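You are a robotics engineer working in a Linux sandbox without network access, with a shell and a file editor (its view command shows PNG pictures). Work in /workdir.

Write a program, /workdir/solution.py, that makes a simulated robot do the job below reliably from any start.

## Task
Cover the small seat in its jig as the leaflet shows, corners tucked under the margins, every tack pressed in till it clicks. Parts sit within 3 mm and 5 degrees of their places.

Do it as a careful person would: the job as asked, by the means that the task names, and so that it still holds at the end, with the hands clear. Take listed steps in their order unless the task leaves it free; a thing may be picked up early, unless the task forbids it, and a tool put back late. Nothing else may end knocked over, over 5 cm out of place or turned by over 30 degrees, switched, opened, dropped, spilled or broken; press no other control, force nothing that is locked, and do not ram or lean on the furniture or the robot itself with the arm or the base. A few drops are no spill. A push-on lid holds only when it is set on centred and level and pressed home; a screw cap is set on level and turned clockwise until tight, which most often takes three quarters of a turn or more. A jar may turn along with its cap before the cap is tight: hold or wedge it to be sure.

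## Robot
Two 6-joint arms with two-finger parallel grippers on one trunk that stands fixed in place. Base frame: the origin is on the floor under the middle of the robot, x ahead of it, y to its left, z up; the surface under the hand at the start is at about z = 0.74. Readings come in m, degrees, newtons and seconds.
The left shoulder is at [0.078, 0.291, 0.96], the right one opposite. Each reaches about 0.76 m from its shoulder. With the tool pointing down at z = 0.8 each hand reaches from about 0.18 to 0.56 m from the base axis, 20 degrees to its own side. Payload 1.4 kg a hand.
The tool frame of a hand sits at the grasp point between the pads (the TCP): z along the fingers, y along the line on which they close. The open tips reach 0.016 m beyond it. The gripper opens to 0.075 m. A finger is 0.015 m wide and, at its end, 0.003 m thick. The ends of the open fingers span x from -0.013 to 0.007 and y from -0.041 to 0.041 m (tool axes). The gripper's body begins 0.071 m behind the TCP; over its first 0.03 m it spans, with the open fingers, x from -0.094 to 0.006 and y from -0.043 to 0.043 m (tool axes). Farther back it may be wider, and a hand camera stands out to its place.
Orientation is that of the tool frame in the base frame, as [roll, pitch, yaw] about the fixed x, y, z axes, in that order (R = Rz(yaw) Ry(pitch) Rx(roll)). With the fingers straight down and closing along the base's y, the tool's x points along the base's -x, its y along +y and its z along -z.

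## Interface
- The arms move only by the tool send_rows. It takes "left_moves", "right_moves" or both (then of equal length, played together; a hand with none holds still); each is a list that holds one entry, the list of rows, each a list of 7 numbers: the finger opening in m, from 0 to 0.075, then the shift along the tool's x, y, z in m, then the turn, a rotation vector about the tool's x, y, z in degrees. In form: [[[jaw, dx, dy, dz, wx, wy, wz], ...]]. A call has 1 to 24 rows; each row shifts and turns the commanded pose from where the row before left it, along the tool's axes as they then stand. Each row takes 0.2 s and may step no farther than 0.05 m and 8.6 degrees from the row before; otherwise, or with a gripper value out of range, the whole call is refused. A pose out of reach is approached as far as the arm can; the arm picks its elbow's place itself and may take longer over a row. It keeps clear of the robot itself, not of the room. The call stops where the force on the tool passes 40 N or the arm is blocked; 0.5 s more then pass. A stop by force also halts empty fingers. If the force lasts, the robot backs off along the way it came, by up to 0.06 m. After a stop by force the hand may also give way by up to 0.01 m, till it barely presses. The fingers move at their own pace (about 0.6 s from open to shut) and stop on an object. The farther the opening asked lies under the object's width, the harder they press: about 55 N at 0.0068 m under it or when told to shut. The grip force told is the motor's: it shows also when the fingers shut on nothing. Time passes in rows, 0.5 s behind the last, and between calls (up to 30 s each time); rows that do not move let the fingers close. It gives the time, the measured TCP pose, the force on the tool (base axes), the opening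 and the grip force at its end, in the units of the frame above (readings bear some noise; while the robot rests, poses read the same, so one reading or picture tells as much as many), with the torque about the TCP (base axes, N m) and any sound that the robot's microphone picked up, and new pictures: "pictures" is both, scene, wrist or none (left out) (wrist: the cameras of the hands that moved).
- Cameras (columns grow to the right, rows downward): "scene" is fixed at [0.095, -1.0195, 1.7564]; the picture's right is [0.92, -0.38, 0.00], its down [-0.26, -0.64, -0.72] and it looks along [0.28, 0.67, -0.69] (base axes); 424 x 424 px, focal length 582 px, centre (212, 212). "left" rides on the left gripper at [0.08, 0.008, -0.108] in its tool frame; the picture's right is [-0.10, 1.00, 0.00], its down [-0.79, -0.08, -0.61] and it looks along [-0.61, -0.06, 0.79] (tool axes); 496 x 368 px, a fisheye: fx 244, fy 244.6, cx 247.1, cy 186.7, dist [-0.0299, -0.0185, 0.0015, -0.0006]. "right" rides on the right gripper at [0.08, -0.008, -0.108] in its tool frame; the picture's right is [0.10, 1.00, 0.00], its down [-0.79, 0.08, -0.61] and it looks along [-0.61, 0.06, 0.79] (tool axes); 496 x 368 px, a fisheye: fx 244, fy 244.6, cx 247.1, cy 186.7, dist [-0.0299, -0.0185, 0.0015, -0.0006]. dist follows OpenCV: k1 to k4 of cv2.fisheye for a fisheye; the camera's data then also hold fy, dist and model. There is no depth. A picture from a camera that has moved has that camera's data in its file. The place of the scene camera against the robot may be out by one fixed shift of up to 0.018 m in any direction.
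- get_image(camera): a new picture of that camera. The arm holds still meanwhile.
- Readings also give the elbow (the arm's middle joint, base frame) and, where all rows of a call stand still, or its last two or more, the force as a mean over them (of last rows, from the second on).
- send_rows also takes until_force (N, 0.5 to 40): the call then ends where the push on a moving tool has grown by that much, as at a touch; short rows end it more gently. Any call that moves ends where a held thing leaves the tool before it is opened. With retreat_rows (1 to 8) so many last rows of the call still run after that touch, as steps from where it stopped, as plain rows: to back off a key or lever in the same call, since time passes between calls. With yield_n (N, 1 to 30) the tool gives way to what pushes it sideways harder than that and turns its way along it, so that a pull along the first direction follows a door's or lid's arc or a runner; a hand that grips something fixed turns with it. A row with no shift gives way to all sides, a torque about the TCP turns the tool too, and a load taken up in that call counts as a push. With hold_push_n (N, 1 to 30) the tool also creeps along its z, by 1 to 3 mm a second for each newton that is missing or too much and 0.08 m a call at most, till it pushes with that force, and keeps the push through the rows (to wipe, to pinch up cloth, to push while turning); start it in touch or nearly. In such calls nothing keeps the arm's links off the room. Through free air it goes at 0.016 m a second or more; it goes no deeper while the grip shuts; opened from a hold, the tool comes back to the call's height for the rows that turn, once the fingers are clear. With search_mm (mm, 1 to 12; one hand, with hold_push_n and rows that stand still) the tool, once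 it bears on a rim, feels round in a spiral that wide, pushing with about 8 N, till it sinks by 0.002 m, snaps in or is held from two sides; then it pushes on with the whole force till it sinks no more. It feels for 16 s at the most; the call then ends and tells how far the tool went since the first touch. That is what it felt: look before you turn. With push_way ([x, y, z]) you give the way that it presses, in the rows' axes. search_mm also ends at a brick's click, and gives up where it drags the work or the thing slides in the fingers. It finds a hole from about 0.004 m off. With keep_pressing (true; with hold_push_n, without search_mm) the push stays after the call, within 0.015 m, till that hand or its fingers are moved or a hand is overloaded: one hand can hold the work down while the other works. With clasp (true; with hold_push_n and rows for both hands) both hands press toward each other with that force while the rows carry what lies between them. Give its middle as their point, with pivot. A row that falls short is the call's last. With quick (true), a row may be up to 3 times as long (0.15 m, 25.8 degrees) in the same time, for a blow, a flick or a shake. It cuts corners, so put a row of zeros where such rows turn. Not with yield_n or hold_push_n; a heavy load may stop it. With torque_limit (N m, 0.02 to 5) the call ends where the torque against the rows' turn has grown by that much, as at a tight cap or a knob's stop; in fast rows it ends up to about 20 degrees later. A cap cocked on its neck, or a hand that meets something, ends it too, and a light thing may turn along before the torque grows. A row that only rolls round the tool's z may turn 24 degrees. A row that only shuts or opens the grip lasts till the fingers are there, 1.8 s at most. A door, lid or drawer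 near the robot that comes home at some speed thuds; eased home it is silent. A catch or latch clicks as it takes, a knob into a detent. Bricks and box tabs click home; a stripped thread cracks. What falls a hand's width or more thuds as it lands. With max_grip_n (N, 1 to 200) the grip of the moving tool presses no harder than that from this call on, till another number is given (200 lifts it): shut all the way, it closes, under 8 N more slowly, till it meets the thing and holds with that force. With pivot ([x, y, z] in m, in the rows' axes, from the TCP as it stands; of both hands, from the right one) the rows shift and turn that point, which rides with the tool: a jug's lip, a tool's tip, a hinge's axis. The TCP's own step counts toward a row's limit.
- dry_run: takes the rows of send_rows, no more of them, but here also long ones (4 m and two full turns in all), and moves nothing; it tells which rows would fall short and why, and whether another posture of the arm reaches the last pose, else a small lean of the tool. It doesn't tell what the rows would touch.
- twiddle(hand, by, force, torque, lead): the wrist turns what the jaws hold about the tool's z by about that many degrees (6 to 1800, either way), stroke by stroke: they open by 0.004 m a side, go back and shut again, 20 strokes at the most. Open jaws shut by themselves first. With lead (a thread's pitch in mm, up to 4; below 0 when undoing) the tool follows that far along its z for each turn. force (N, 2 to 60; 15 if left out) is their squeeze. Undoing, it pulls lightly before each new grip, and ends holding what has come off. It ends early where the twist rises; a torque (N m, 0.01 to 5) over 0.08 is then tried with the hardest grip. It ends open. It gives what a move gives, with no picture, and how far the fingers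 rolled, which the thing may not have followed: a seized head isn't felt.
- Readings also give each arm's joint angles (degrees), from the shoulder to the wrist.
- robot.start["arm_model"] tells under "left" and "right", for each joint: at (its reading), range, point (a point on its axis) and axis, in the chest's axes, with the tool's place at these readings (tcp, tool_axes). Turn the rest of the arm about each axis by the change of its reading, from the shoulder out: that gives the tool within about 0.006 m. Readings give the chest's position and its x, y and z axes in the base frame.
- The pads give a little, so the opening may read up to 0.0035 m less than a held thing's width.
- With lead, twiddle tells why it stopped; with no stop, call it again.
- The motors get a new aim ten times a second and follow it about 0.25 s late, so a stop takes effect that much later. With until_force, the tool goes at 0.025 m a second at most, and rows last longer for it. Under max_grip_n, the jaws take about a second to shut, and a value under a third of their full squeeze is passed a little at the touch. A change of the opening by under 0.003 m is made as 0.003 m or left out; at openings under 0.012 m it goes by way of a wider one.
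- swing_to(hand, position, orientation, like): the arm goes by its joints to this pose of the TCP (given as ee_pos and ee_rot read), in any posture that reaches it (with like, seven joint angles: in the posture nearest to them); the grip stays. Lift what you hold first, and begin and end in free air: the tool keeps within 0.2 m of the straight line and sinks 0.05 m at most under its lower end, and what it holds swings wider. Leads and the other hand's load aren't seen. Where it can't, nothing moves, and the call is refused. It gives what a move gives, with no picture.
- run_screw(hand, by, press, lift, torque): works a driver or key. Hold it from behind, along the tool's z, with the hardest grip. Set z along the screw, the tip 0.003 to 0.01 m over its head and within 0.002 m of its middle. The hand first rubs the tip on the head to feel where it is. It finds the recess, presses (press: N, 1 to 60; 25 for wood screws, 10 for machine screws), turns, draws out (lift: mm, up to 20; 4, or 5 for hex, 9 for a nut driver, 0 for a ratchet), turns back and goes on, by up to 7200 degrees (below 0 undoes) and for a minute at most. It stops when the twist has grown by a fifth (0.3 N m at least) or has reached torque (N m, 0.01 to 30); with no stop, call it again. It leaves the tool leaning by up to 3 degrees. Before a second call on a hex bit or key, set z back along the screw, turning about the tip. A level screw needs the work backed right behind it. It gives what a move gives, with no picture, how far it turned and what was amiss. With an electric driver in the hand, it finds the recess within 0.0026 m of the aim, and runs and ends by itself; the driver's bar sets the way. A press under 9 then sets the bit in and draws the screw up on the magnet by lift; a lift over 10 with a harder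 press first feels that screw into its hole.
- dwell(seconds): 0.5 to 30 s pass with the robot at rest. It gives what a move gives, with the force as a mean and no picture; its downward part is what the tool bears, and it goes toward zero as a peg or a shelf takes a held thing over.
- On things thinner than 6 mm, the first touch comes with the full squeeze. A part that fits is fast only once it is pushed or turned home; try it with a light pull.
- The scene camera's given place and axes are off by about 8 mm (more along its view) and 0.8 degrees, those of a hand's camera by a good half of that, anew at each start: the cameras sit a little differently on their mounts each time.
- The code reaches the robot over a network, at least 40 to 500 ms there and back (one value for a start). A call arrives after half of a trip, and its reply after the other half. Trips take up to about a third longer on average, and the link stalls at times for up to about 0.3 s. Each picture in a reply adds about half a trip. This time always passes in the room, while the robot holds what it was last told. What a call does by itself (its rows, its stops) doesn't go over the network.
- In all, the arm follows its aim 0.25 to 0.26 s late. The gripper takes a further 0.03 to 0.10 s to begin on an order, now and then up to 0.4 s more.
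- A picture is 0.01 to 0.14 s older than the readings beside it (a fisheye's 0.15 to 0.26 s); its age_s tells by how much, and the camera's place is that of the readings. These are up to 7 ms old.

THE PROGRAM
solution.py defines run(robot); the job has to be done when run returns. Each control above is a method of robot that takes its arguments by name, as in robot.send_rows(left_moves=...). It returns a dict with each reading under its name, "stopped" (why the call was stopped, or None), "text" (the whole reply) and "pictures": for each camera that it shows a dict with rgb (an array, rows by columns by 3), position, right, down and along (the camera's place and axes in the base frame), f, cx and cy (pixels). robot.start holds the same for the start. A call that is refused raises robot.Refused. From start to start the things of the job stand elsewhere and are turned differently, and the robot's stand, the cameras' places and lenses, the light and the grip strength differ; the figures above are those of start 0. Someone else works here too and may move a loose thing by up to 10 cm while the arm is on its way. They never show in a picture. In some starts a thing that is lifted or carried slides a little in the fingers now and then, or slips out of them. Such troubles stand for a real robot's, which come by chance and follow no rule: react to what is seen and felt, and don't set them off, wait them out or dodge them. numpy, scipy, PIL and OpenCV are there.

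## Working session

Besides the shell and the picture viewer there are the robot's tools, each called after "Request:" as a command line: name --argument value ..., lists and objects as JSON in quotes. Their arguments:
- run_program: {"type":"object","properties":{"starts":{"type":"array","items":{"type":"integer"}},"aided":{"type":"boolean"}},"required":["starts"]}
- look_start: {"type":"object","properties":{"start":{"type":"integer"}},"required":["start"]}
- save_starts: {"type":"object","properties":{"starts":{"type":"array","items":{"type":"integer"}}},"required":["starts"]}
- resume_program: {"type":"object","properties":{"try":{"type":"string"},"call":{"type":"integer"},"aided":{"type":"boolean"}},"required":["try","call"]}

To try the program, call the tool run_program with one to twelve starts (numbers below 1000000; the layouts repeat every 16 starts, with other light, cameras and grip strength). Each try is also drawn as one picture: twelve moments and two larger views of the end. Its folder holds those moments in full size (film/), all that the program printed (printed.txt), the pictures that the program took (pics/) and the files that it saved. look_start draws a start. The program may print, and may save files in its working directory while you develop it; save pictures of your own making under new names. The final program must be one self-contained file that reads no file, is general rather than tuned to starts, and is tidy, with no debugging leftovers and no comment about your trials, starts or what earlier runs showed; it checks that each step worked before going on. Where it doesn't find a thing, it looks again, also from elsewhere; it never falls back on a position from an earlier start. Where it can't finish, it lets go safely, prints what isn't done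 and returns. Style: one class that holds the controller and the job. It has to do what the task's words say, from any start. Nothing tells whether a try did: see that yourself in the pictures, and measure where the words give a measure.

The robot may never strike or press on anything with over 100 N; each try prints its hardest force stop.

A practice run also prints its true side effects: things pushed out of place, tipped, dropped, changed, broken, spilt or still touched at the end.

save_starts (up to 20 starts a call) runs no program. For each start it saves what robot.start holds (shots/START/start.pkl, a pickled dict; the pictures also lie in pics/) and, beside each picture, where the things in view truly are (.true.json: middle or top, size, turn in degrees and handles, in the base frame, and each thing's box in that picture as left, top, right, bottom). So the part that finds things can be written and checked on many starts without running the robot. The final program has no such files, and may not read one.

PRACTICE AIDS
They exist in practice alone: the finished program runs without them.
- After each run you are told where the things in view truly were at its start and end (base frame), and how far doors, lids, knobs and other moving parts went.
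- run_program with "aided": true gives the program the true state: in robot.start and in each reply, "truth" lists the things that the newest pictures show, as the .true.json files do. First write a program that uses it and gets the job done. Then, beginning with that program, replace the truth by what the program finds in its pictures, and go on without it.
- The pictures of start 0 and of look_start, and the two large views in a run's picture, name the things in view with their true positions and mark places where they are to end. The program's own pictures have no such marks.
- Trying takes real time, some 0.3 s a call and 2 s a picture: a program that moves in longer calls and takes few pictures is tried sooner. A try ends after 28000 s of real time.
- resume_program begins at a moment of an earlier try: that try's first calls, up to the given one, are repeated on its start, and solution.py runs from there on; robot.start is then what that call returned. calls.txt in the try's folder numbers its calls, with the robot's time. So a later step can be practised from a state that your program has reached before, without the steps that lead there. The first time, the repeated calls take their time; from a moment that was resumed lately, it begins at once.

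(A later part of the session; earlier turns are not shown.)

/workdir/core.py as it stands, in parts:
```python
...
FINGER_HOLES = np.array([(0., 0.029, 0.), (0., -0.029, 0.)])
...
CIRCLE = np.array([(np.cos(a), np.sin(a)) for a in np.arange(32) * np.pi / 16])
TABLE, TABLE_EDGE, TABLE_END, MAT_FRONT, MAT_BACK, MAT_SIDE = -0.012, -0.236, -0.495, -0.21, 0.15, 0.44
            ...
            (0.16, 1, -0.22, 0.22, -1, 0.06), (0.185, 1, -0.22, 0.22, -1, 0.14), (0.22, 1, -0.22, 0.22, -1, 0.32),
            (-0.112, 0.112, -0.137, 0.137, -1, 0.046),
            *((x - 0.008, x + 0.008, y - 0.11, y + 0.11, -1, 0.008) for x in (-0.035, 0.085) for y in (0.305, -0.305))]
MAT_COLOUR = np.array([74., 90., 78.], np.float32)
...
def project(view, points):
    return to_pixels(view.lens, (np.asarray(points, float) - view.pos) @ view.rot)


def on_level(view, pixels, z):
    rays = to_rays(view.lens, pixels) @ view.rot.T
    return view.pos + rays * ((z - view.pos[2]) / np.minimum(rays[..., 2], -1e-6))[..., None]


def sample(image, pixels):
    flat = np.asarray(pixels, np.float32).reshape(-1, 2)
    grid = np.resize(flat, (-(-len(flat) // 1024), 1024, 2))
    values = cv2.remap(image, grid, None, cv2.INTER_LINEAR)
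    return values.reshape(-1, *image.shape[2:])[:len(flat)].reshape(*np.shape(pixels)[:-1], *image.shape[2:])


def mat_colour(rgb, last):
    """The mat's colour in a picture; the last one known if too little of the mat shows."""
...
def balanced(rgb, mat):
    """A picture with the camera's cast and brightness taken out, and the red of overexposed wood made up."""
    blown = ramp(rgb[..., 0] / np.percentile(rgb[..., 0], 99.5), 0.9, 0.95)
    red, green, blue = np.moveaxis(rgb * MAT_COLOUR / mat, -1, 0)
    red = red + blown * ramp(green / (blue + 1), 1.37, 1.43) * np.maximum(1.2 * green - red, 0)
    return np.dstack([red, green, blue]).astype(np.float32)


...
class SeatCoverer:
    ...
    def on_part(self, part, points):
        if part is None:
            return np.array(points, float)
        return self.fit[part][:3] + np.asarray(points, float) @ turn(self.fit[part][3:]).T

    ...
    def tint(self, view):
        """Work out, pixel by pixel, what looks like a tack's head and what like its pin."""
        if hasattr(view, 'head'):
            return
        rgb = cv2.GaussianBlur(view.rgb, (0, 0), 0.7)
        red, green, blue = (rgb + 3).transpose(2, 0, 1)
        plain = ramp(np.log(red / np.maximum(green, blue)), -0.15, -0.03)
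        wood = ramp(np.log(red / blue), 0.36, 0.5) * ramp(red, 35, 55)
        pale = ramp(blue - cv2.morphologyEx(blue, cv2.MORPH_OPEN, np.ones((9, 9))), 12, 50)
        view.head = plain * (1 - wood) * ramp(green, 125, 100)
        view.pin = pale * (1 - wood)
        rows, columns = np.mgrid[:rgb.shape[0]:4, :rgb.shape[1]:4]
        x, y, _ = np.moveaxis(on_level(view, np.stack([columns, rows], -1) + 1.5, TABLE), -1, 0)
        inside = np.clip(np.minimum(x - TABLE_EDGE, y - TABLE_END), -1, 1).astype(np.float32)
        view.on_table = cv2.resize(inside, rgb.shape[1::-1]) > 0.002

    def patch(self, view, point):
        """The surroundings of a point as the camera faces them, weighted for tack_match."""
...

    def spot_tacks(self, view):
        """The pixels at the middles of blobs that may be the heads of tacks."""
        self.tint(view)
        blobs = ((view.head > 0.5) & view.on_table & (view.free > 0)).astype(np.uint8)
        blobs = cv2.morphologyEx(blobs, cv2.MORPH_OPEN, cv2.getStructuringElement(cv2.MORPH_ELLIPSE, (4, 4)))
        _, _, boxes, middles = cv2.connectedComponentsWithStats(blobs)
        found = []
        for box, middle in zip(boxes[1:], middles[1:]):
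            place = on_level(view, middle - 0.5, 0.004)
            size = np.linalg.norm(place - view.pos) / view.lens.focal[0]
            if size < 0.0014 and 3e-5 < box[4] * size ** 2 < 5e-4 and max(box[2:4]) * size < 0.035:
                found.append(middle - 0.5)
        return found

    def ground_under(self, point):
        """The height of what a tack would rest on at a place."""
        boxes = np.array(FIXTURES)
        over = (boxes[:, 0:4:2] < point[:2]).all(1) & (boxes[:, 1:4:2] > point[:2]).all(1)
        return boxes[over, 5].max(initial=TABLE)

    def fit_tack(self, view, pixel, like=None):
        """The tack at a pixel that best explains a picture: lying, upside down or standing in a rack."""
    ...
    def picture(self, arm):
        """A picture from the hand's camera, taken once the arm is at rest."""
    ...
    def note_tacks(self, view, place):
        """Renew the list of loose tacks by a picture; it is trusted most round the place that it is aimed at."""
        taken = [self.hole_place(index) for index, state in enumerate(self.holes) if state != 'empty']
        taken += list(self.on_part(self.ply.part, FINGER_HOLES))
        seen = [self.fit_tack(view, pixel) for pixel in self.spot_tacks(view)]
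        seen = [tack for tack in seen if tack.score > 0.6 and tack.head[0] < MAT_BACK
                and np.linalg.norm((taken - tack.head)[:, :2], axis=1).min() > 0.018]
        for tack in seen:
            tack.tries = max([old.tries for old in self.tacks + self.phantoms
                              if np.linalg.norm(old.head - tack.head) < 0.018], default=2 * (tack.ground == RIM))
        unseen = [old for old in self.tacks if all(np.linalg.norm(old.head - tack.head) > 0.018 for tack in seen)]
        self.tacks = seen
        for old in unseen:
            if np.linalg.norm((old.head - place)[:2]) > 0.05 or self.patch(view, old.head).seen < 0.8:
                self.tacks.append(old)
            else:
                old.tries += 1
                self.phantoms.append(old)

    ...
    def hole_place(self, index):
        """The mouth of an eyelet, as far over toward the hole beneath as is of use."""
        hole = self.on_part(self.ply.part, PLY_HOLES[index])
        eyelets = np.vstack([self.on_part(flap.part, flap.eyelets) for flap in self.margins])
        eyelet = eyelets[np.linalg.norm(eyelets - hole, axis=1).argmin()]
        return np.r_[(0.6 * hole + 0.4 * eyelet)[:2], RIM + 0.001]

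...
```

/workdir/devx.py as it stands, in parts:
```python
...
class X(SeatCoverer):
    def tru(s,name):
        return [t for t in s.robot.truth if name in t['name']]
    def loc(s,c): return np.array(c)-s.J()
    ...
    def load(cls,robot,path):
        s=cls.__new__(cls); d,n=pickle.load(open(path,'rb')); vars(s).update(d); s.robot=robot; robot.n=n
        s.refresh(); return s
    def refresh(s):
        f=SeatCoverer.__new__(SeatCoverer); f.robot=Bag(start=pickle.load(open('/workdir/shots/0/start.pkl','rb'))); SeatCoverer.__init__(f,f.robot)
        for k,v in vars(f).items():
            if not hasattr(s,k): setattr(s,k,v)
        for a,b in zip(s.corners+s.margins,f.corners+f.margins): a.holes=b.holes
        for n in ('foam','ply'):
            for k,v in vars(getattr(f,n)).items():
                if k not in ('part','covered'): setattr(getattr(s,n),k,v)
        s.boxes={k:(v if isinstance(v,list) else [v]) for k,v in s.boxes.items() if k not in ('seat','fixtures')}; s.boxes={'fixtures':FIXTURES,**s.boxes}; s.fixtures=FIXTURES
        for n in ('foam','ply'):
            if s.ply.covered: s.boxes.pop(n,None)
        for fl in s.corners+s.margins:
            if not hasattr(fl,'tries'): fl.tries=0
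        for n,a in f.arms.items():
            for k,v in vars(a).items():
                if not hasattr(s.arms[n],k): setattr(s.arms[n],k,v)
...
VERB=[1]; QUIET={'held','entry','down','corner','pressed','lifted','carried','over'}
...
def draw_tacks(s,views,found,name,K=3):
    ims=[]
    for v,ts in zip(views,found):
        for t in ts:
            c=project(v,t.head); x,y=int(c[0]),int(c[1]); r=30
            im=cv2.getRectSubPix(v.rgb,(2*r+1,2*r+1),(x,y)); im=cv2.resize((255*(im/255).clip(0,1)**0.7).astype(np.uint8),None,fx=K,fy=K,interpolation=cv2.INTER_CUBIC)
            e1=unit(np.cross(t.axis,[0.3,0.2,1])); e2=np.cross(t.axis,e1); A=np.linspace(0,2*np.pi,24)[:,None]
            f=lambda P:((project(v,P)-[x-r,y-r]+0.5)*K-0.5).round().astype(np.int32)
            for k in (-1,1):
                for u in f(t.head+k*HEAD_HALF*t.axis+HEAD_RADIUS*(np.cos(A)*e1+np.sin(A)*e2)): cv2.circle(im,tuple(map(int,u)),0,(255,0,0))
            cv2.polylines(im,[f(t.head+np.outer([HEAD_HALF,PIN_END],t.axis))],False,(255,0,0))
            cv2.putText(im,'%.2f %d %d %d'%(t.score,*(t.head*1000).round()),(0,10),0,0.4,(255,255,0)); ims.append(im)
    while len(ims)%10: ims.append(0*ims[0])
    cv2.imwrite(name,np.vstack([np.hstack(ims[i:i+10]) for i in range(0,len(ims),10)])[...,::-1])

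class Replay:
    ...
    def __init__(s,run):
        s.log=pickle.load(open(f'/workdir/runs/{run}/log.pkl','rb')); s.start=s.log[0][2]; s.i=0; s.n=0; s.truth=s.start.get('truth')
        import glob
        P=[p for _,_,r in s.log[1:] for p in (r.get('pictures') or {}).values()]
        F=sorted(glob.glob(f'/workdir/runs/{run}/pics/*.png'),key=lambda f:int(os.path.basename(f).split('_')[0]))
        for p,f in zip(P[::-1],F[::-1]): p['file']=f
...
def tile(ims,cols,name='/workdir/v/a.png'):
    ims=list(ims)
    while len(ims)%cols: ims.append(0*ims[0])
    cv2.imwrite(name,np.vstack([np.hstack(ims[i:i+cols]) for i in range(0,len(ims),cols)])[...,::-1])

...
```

```bash
cd /workdir && cat > t51.py <<'EOF'
"RUN x y: what note_tacks makes of the place; lists phantoms too"
import os,sys
run=sys.argv[1]; os.environ['CORE']=f'/workdir/runs/{run}'; P0=np=None
from devx import *
import devx,core,copy
core.print=lambda *a:None; devx.say=lambda *a:None; VERB[0]=0
r=Replay(run); ims=[]; P0=np.array([float(sys.argv[2]),float(sys.argv[3]),8])/1000; N0=int(sys.argv[4])
class Y(X):
    def note_tacks(s,view,place):
        X.note_tacks(s,view,place)
        px=project(view,P0)
        if r.n>=N0 and sample(view.free,px[None])[0] and np.linalg.norm(view.pos-P0)<0.33:
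            c=[p for p in s.spot_tacks(view) if np.linalg.norm(p-px)<14]
            T=[s.fit_tack(view,p) for p in c]
            tr=min((s.loc(t['centre']) for t in s.tru('tack')),key=lambda p:np.linalg.norm(p-P0))
            print(r.n,np.round(place*1000),'true',np.round(tr*1000),[(round(t.score,2),np.round(t.head*1000).tolist()) if t.score else 0 for t in T],[t.tries for t in s.tacks if np.linalg.norm(t.head-P0)<0.02])
            im=cv2.getRectSubPix(view.rgb,(60,60),tuple(map(float,px))); ims.append(cv2.resize(im.clip(0,255).astype(np.uint8),None,fx=3,fy=3,interpolation=cv2.INTER_CUBIC)); cv2.putText(ims[-1],str(r.n),(0,12),0,0.5,(255,0,0))
    def inspect(s,tack):
        h=tack.head.copy()
        try: return X.inspect(s,tack)
        except Trouble as t: print('   X',r.n,np.round(h*1000),round(tack.score,2) if hasattr(tack,'score') else '',tack.tries,t); raise
try: Y(r).run()
except StopIteration: pass
if ims: tile(ims[:16],8)
EOF
python t51.py 047_start9 -171 -348 280
```

```text
   X 277 [-221. -241.   -4.] 1.05 2 a tack isn't where it was
281 [-205. -295.    8.] true [-209. -293.    8.] [] []
287 [-217. -422.   -4.] true [-171. -348.    8.] [] []
   X 466 [-196.  394.    8.] 1.18 2 a tack isn't where it was
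519 [-204. -296.    8.] true [-171. -348.    8.] [] []
   X 519 [-204. -296.    8.] 1.36 3 a tack isn't where it was
523 [-220. -240.   -4.] true [-171. -348.    8.] [] []
525 [-220. -246.   -8.] true [-171. -348.    8.] [] []
566 [-140. -270.    0.] true [-171. -348.    8.] [] []
568 [-140. -440.    0.] true [-171. -348.    8.] [(np.float64(1.29), [-166.0, -351.0, 4.0])] [0]
571 [  20. -420.    0.] true [-171. -348.    8.] [(np.float64(0.65), [-171.0, -352.0, 8.0])] [0]
573 [  20. -220.    0.] true [-171. -348.    8.] [(np.float64(0.74), [-172.0, -355.0, 8.0])] [0]
594 [-172. -355.    8.] true [-171. -348.    8.] [] []
   X 594 [-172. -355.    8.] 0.74 2 a tack isn't where it was
   X 599 [-197.  394.    8.] 1.33 4 a tack isn't where it was
681 [-140. -270.    0.] true [-171. -348.    8.] [(np.float64(1.42), [-167.0, -353.0, 8.0])] [2]
683 [-140. -440.    0.] true [-171. -348.    8.] [(np.float64(1.36), [-167.0, -353.0, 8.0])] [2]
685 [  20. -420.    0.] true [-171. -348.    8.] [(np.float64(0.58), [-172.0, -352.0, 8.0])] [2]
687 [  20. -220.    0.] true [-171. -348.    8.] [(np.float64(0.55), [-171.0, -354.0, 8.0])] [2]
   X 693 [-198.  336.    8.] 0.78 2 a tack isn't where it was
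698 [-167. -353.    8.] true [-171. -348.    8.] [] []
   X 698 [-167. -353.    8.] 1.36 4 a tack isn't where it was
704 [-140. -270.    0.] true [-171. -348.    8.] [] []
706 [-140. -440.    0.] true [-171. -348.    8.] [(np.float64(1.28), [-167.0, -351.0, 4.0])] [4]
709 [  20. -420.    0.] true [-171. -348.    8.] [(np.float64(0.65), [-170.0, -352.0, 8.0])] [4]
711 [  20. -220.    0.] true [-171. -348.    8.] [(np.float64(0.72), [-172.0, -355.0, 8.0])] [4]
   X 731 [-199.  396.    4.] 0.64 6 a tack isn't where it was
736 [-172. -355.    8.] true [-171. -348.    8.] [] []
   X 736 [-172. -355.    8.] 0.72 6 a tack isn't where it was
742 [-140. -270.    0.] true [-171. -348.    8.] [(np.float64(1.19), [-167.0, -354.0, 8.0])] [6]
744 [-140. -440.    0.] true [-171. -348.    8.] [(np.float64(1.28), [-166.0, -351.0, 4.0])] [6, 6]
747 [  20. -420.    0.] true [-171. -348.    8.] [(np.float64(0.62), [-171.0, -352.0, 8.0])] [6]
749 [  20. -220.    0.] true [-171. -348.    8.] [(np.float64(0.72), [-172.0, -355.0, 8.0])] [6]
   X 770 [145. 520.  -4.] 0.98 2 a tack isn't where it was
   X 775 [-200.  398.    8.] 0.63 8 a tack isn't where it was
780 [-172. -355.    8.] true [-171. -348.    8.] [] []
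   X 780 [-172. -355.    8.] 0.72 8 a tack isn't where it was
```

View /workdir/v/a.png

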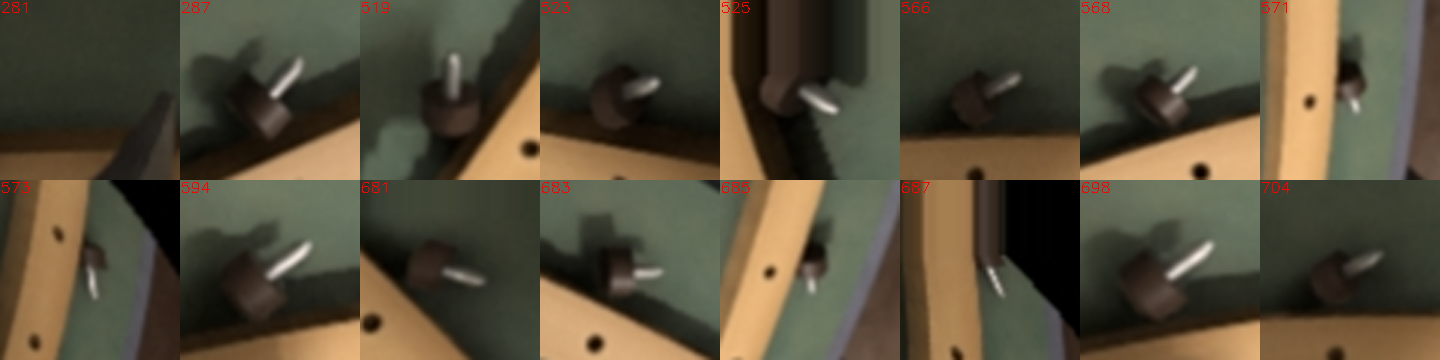

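```bash
cd /workdir && python t51.py 047_start9 -191 398 440 | grep -v "   X" | cut -c1-120 | head -8; cp v/a.png v/b.png; python t51.py 047_start12 0 1000 440 | cut -c1-60
```

```text
466 [-196.  394.    8.] true [-191.  398.    8.] [] []
581 [-140.  270.    0.] true [-191.  398.    8.] [(np.float64(1.16), [-196.0, 394.0, 8.0])] [2]
583 [-140.  440.    0.] true [-191.  398.    8.] [] [2]
585 [ 20. 420.   0.] true [-191.  398.    8.] [(np.float64(1.33), [-197.0, 394.0, 8.0])] [2]
599 [-197.  394.    8.] true [-191.  398.    8.] [] []
605 [-140.  270.    0.] true [-191.  398.    8.] [(np.float64(1.05), [-196.0, 394.0, 8.0])] [4]
607 [-140.  440.    0.] true [-191.  398.    8.] [(np.float64(1.28), [-197.0, 395.0, 8.0])] [4]
609 [ 20. 420.   0.] true [-191.  398.    8.] [(np.float64(1.33), [-196.0, 394.0, 8.0])] [4]
   X 272 [-185.   10.    8.] 1.04 2 a tack isn't where it wa
   X 322 [-106. -142.    8.] 0.95 2 a tack isn't where it wa
   X 326 [-169. -213.    8.] 1.55 2 a tack isn't where it wa
   X 330 [-168. -282.    4.] 0.92 2 a tack isn't where it wa
   X 479 [-170.  305.    8.] 1.16 2 a tack isn't where it wa
   X 529 [-105. -142.    8.] 0.91 4 a tack isn't where it wa
   X 577 [-169. -286.    8.] 1.24 4 a tack isn't where it wa
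   X 582 [-36. 124.  50.] 0.75 4 a tack isn't where it was
   X 725 [ -98. -122.   54.] 0.68 4 a tack isn't where it wa
   X 730 [-106. -141.    8.] 1.27 6 a tack isn't where it wa
   X 819 [ -91. -116.   50.] 0.75 6 a tack isn't where it wa
   X 838 [-104. -139.    8.] 1.22 9 a tack isn't where it wa
   X 876 [-77. -19.  54.] 1.12 3 a tack isn't where it was
   X 880 [ -98. -122.   54.] 0.67 8 a tack isn't where it wa
```

View /workdir/v/b.png

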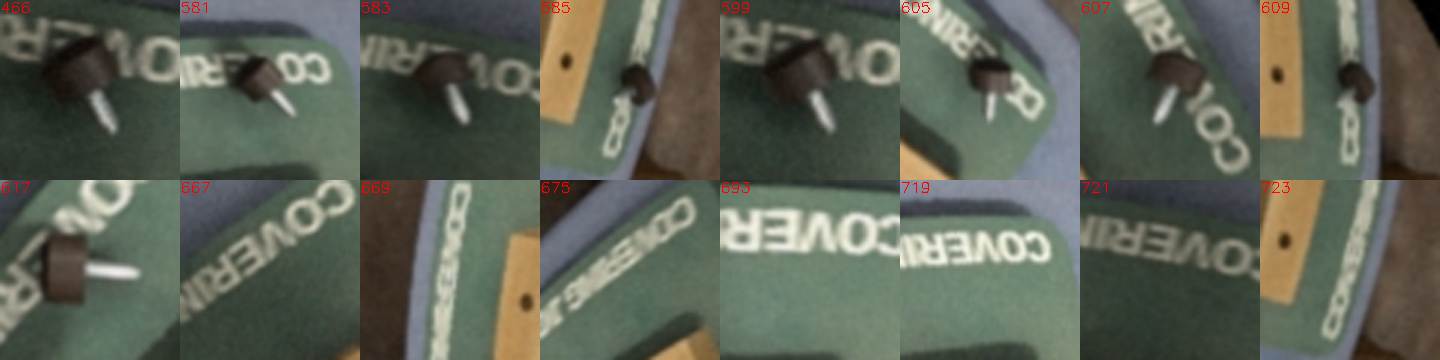

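```bash
cd /workdir && cat > t52.py <<'EOF'
"dump views of note_tacks"
import os,sys
run=sys.argv[1]; os.environ['CORE']=f'/workdir/runs/{run}'
from devx import *
import devx,core,copy
core.print=lambda *a:None; devx.say=lambda *a:None; VERB[0]=0
r=Replay(run); out=[]
class Y(X):
    def make_view(s,arm,p):
        v=X.make_view(s,arm,p); v.file=p.get('file'); return v
    def note_tacks(s,view,place):
        X.note_tacks(s,view,place)
        v=Bag(**{k:x for k,x in vars(view).items() if k in('side','pos','rot','lens','free','file')})
        taken = [s.hole_place(i) for i, st in enumerate(s.holes) if st != 'empty']+list(s.on_part(s.ply.part, FINGER_HOLES))
        out.append(dict(n=r.n,run=run,view=v,place=place,taken=np.array(taken),true=[(s.loc(t['centre']),t['tilt']) for t in s.tru('tack')],mat=s.arms[view.side].mat))
try: Y(r).run()
except StopIteration: pass
pickle.dump(out,open(f'v/tv_{run}.pkl','wb')); print(run,len(out))
EOF
(for r in 047_start8 047_start9 047_start11 043_start0 043_start1 043_start4; do python t52.py $r; done) & (for r in 047_start12 047_start13 047_start14 043_start5 043_start6 043_start7; do python t52.py $r; done); wait
cat > t53.py <<'EOF'
"recall of the tack finder"
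from devx import *
import glob,time
s=SeatCoverer(Bag(start=pickle.load(open('shots/0/start.pkl','rb'))))
part=int(sys.argv[1]); tot=np.zeros(5); miss=[]; false=[]; t0=time.time(); nv=0
def crop(v,p,txt):
    im=cv2.getRectSubPix(v.rgb,(50,50),tuple(map(float,project(v,p)))); im=cv2.resize((255*(im/255).clip(0,1)**0.8).astype(np.uint8),None,fx=2.6,fy=2.6,interpolation=cv2.INTER_CUBIC); cv2.putText(im,txt,(0,10),0,0.35,(255,255,0)); return im
for f in sorted(glob.glob('v/tv_*.pkl'))[part::2]:
    mats={}
    for d in pickle.load(open(f,'rb')):
        v=d['view']; rgb=cv2.imread(v.file)[...,::-1].astype(np.float32); nv+=1
        mats[v.side]=mat_colour(rgb,mats.get(v.side,d['mat'])); v.rgb=balanced(rgb,mats[v.side])
        seen=s.see_tacks(v)
        seen=[t for t in seen if t.head[0]<MAT_BACK and np.linalg.norm((d['taken']-t.head)[:,:2],axis=1).min()>0.018]
        mids=np.array([t.head+0.007*t.axis for t in seen]+[[9,9,9]])
        for c,tilt in d['true']:
            if c[2]<0.03 and np.linalg.norm((c-d['place'])[:2])<0.06 and s.patch(v,c).seen>0.8:
                e=np.linalg.norm(mids-c,axis=1).min(); tot[0]+=1; tot[1]+=e<0.012; tot[2]+=e<0.004
                if e>0.012: miss.append(crop(v,c,f"{d['run'][-2:]} {d['n']}"))
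        for t,m in zip(seen,mids):
            if min([np.linalg.norm(m-c) for c,_ in d['true']]+[1])>0.02: tot[3]+=1; false.append(crop(v,t.head,'%.2f %d %d %d'%(t.score,*t.head*1000)))
print('views',nv,'tacks, found, exact, false',tot[:4],'s/view',round((time.time()-t0)/nv,2))
pickle.dump((miss,false),open(f'v/tv{part}.p','wb'))
EOF
cat > t53.sh <<'EOF'
python t53.py 0 & python t53.py 1; wait
python - <<'E'
from devx import *
A=[pickle.load(open(f'v/tv{k}.p','rb')) for k in (0,1)]
m=(A[0][0]+A[1][0])[:24]; f=A[0][1]+A[1][1]; f=f[::max(1,len(f)//48)][:48]
z=0*(m+f)[0]
tile(m+[z]*(-len(m)%12)+f,12)
E
EOF
python - <<'EOF'
s=open('core.py').read()
def rep(a,b,n=1):
    global s
    assert s.count(a)==n,(s.count(a),a); s=s.replace(a,b)
rep('''        seen = [self.fit_tack(view, pixel) for pixel in self.spot_tacks(view)]
        seen = [tack for tack in seen if tack.score > 0.6 and tack.head[0] < MAT_BACK
''','''        seen = [tack for tack in self.see_tacks(view) if tack.head[0] < MAT_BACK
''')
rep('''    def ground_under(''','''    def see_tacks(self, view):
        return [tack for tack in (self.fit_tack(view, pixel) for pixel in self.spot_tacks(view)) if tack.score > 0.6]

    def ground_under(''')
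open('core.py','w').write(s)
EOF
bash t53.sh
```

```text
047_start8 30
047_start12 89
047_start9 97
047_start13 25
047_start11 31
047_start14 31
043_start0 29
043_start5 36
043_start1 26
043_start6 27
043_start4 25
043_start7 43
views 167 tacks, found, exact, false [166. 164. 156.   3.] s/view 0.06
views 322 tacks, found, exact, false [197. 181. 172.  11.] s/view 0.07
```

View /workdir/v/a.png

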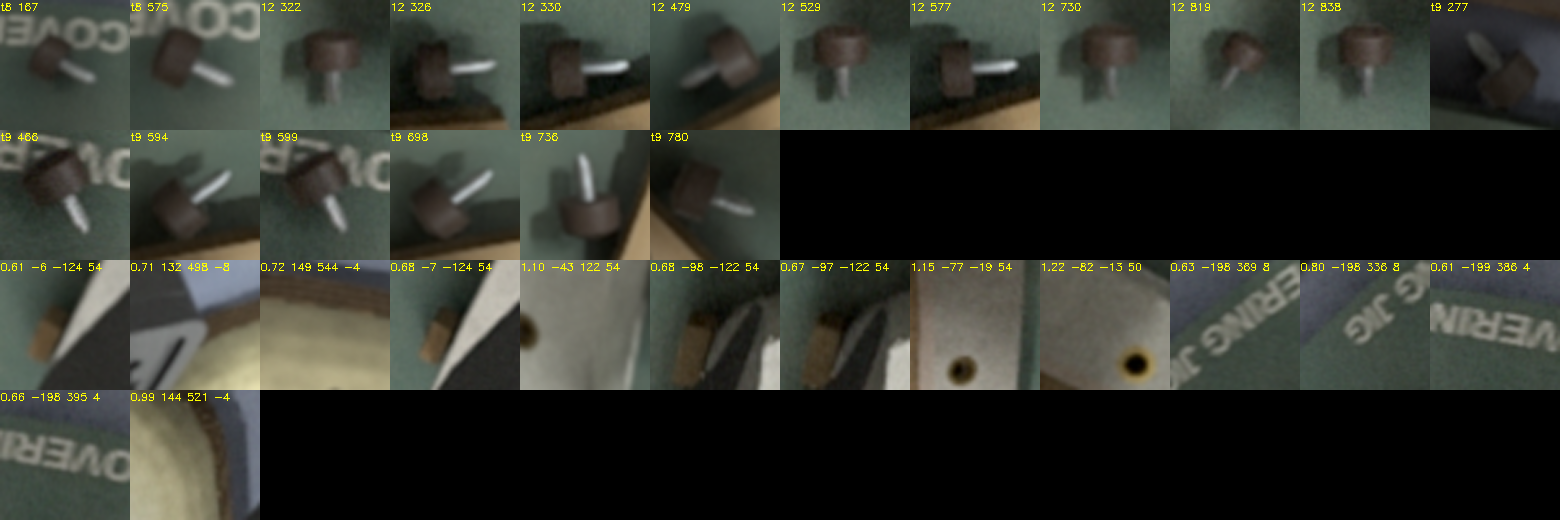

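```bash
cd /workdir && cat > t54.py <<'EOF'
from devx import *
D=pickle.load(open('v/tv_047_start12.pkl','rb'))+pickle.load(open('v/tv_047_start9.pkl','rb'))
ims=[]
for tgt in ((-0.15,-0.17),(-0.15,0.17),(-0.19,0.0)):
    d=min(D,key=lambda d:np.linalg.norm(d['view'].pos[:2]-tgt)); v=d['view']; rgb=cv2.imread(v.file)[...,::-1].astype(np.float32); rgb=balanced(rgb,d['mat'])
    im=cv2.resize((255*(rgb/255).clip(0,1)**0.6).astype(np.uint8),None,fx=3,fy=3,interpolation=cv2.INTER_CUBIC)
    f=lambda P:((project(v,P)+0.5)*3-0.5).round().astype(np.int32)
    for (a,b),col in (((0.112,0.137),(255,0,0)),((0.099,0.124),(0,0,255))):
        C=np.array([(a,b),(-a,b),(-a,-b),(a,-b),(a,b)]); P=np.vstack([np.linspace(p,q,30) for p,q in zip(C,C[1:])]); cv2.polylines(im,[f(np.c_[P,0*P[:,0]])],False,col)
    for k in np.arange(-12,13,2):
        for P in ([-0.112,k/100,0],[k/100,0.137,0],[k/100,-0.137,0]):
            u=f(np.array(P)); cv2.circle(im,tuple(map(int,u)),2,(255,255,0),-1); cv2.putText(im,str(k),tuple(map(int,u+3)),0,0.35,(255,255,0))
    c=f(np.array([-0.07,tgt[1]*0.55,0.01])); print(v.pos)
    ims.append(cv2.getRectSubPix(im,(560,560),tuple(map(float,c))))
tile(ims,3)
EOF
python t54.py
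```

```text
[-0.1454 -0.1658  0.1835]
[-0.159   0.1598  0.1664]
[-0.2173 -0.0202  0.1868]
```

View /workdir/v/a.png

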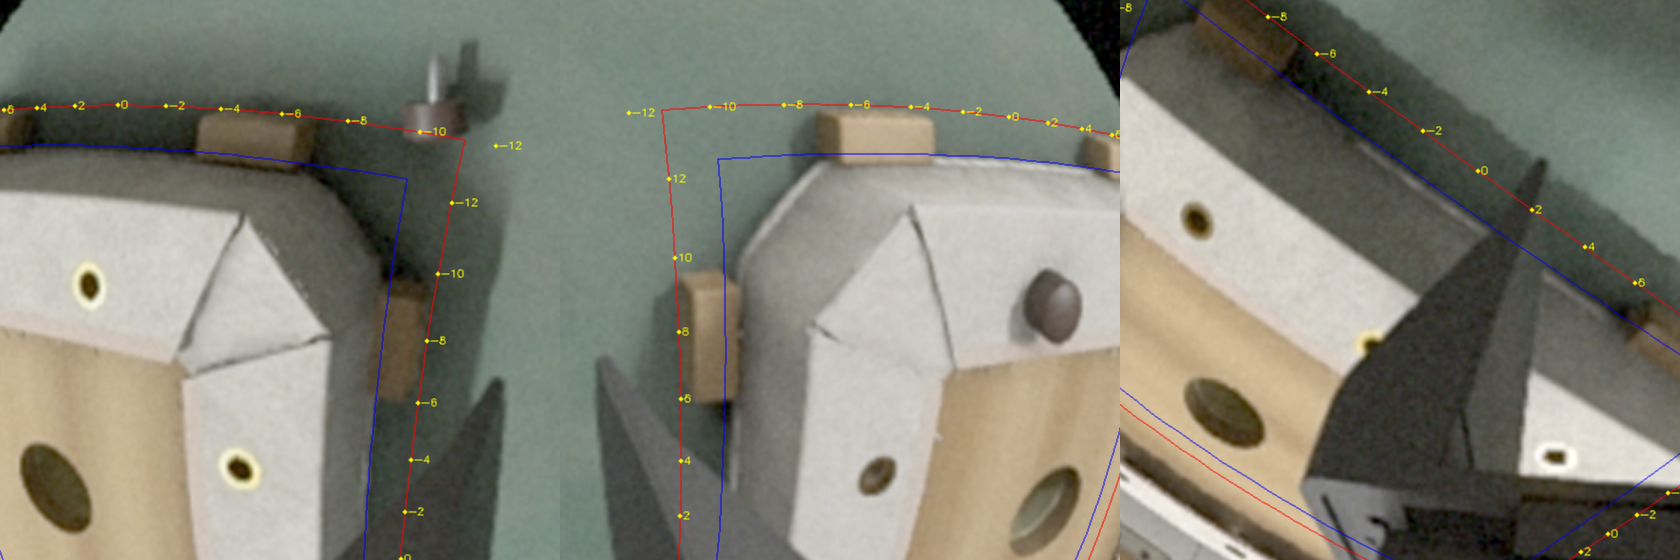

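```bash
cd /workdir && python - <<'EOF'
s=open('core.py').read()
def rep(a,b,n=1):
    global s
    assert s.count(a)==n,(s.count(a),a); s=s.replace(a,b)
rep('''            (-0.112, 0.112, -0.137, 0.137, -1, 0.046),
''','''            *((-x, x, -y, y, -1, 0.046) for x, y in ((0.1, 0.1), (0.092, 0.108), (0.084, 0.116), (0.076, 0.125))),
            *((-0.112, 0.112, y - 0.019, y + 0.019, -1, 0.018) for y in (0.077, -0.077)),
            *((x - 0.018, x + 0.018, -0.137, 0.137, -1, 0.018) for x in (0.052, -0.052)),
''')
a=s.index("    def spot_tacks(self, view):"); b=s.index("    def ground_under(")
s=s[:a]+'''    def see_tacks(self, view):
        """The tacks in a picture. Heads may run together with other dark things, so the blobs' cores are tried too."""
        self.tint(view)
        blobs = ((view.head > 0.5) & view.on_table & (view.free > 0)).astype(np.uint8)
        blobs = cv2.morphologyEx(blobs, cv2.MORPH_OPEN, cv2.getStructuringElement(cv2.MORPH_ELLIPSE, (4, 4)))
        depth, from_pin = (cv2.distanceTransform(mask.astype(np.uint8), cv2.DIST_L2, 3) * view.grain
                           for mask in (blobs, view.pin < 0.4))
        tacks = []
        for mask, area, score in ((blobs, 3e-5, 0.6), (depth > 0.003, 4e-6, 0.9),
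                                  ((depth > 0.002) & (from_pin < 0.009), 8e-6, 0.9)):
            _, _, boxes, middles = cv2.connectedComponentsWithStats(mask.astype(np.uint8))
            for box, middle in zip(boxes[1:], middles[1:]):
                size = view.grain[int(middle[1]), int(middle[0])]
                known = any(np.linalg.norm(project(view, tack.head) - middle) * size < 0.012 for tack in tacks)
                if not known and size < 0.0014 and area < box[4] * size ** 2 < 5e-4 and max(box[2:4]) * size < 0.035:
                    tack = self.fit_tack(view, middle - 0.5 * (mask is blobs))
                    if tack.score > score and all(np.linalg.norm(tack.head - other.head) > 0.012 for other in tacks):
                        tack.brown = self.brownness(view, tack)
                        tacks.append(tack)
        return tacks

    def brownness(self, view, tack):
        red, green, _ = sample(view.rgb, project(view, tack.head + np.vstack([r * CIRCLE for r in (0.002, 0.0045)]) @ view.rot.T[:2])).T
        return np.percentile(np.log((red + 3) / (green + 3)), 70)

'''+s[b:]
rep('''        x, y, _ = np.moveaxis(on_level(view, np.stack([columns, rows], -1) + 1.5, TABLE), -1, 0)
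        inside = np.clip(np.minimum(x - TABLE_EDGE, y - TABLE_END), -1, 1).astype(np.float32)
        view.on_table = cv2.resize(inside, rgb.shape[1::-1]) > 0.002
''','''        places = on_level(view, np.stack([columns, rows], -1) + 1.5, TABLE).clip(-2, 2)
        places = cv2.resize(places, rgb.shape[1::-1])
        view.on_table = np.minimum(places[..., 0] - TABLE_EDGE, places[..., 1] - TABLE_END) > 0.002
        view.grain = np.linalg.norm(places - view.pos, axis=-1) * (1 - 0.016 / (view.pos[2] - TABLE)) / view.lens.focal[0]
''')
open('core.py','w').write(s)
s=open('t53.py').read()
s=s.replace("'%.2f %d %d %d'%(t.score,*t.head*1000)))","'%.2f b%.2f %d %d %d'%(t.score,t.brown,*t.head*1000)))\n            B[int(min([np.linalg.norm(m-c) for c,_ in d['true']]+[1])>0.02)].append(t.brown)").replace("nv=0","nv=0; B=[[],[]]")
s+="print('brown true',np.percentile(B[0],[0,1,5,50]),'false',np.percentile(B[1],[25,50,75,100]))\n"
open('t53.py','w').write(s)
EOF
bash t53.sh
```

```text
views 167 tacks, found, exact, false [166. 165. 156.   6.] s/view 0.11
brown true [0.0476 0.0801 0.0991 0.1463] false [0.0059 0.0075 0.0116 0.054 ]
views 322 tacks, found, exact, false [197. 197. 186.  59.] s/view 0.12
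brown true [-0.0133  0.0671  0.0926  0.1558] false [0.01   0.0188 0.0325 0.2512]
```

View /workdir/v/a.png

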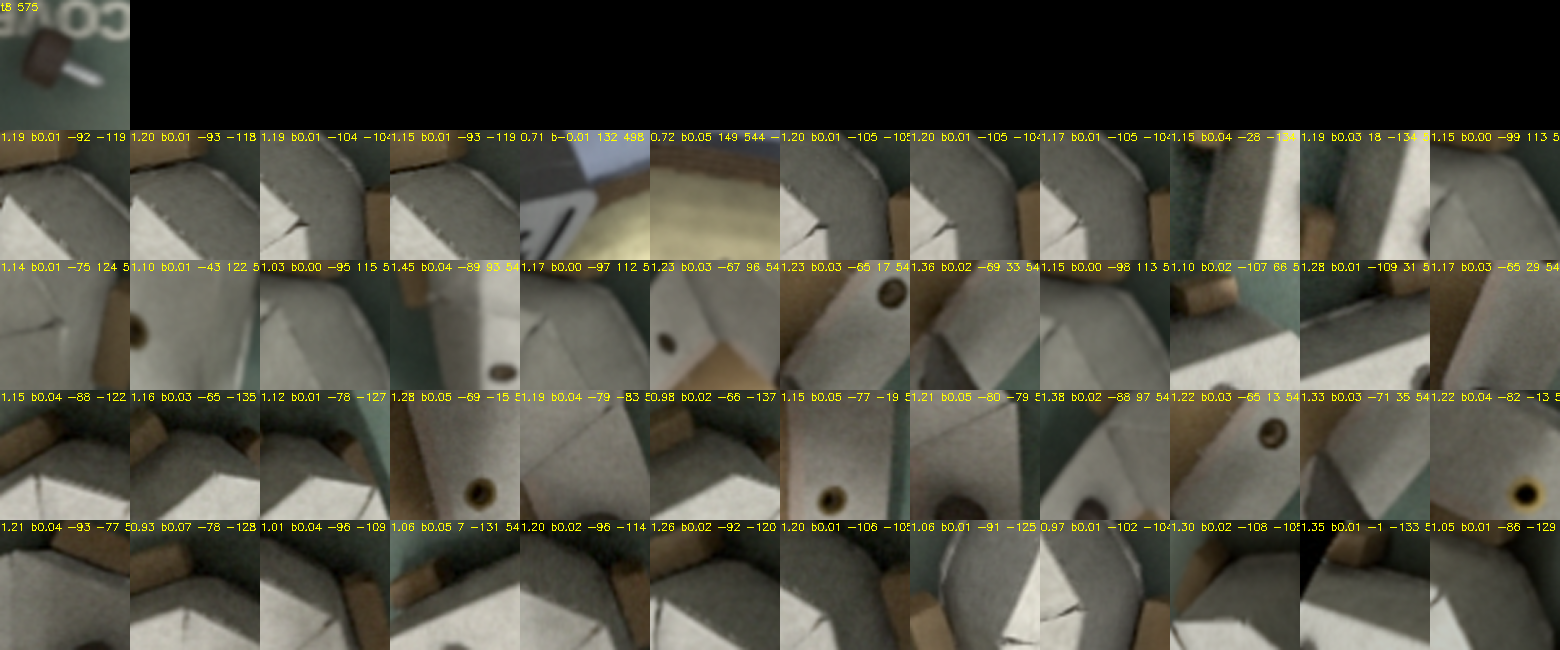

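```bash
cd /workdir && python - <<'EOF'
s=open('core.py').read()
def rep(a,b,n=1):
    global s
    assert s.count(a)==n,(s.count(a),a); s=s.replace(a,b)
a=s.index("    def see_tacks(self, view):"); b=s.index("    def ground_under(")
s=s[:a]+'''    def see_tacks(self, view):
        """The tacks in a picture. Heads may run together with other dark things, so the blobs' cores are tried too."""
        self.tint(view)
        blobs = ((view.head > 0.5) & view.on_table & (view.free > 0)).astype(np.uint8)
        blobs = cv2.morphologyEx(blobs, cv2.MORPH_OPEN, cv2.getStructuringElement(cv2.MORPH_ELLIPSE, (4, 4)))
        depth, from_pin = (cv2.distanceTransform(mask.astype(np.uint8), cv2.DIST_L2, 3) * view.grain
                           for mask in (blobs * (view.brown > 0.03), view.pin < 0.4))
        tacks = []
        for mask, area, score in ((blobs, 3e-5, 0.6), (depth > 0.0025, 4e-6, 0.9),
                                  ((depth > 0.001) & (from_pin < 0.009), 8e-6, 0.9)):
            _, _, boxes, middles = cv2.connectedComponentsWithStats(mask.astype(np.uint8))
            for box, middle in zip(boxes[1:], middles[1:]):
                size = view.grain[int(middle[1]), int(middle[0])]
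                known = any(np.linalg.norm(project(view, tack.head) - middle) * size < 0.012 for tack in tacks)
                if not known and size < 0.0014 and area < box[4] * size ** 2 < 5e-4 and max(box[2:4]) * size < 0.035:
                    tack = self.fit_tack(view, middle - 0.5 * (mask is blobs))
                    if (tack.score > score and self.is_brown(view, tack.head)
                            and all(np.linalg.norm(tack.head - other.head) > 0.012 for other in tacks)):
                        tacks.append(tack)
        return tacks

    @staticmethod
    def is_brown(view, head):
        """Whether a tack's head would have its colour; linen in the shade is as dark, but grey."""
        points = head + np.vstack([0.002 * CIRCLE, 0.0045 * CIRCLE]) @ view.rot.T[:2]
        return np.percentile(sample(view.brown, project(view, points)), 70) > 0.055

'''+s[b:]
rep("        view.pin = pale * (1 - wood)\n","        view.pin = pale * (1 - wood)\n        view.brown = np.log(red / green)\n")
open('core.py','w').write(s)
s=open('t53.py').read()
s=s.replace("t.brown","0").split("print('brown")[0]
open('t53.py','w').write(s)
EOF
bash t53.sh
```

```text
views 167 tacks, found, exact, false [166. 166. 158.   0.] s/view 0.11
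views 322 tacks, found, exact, false [197. 196. 185.   3.] s/view 0.13
```

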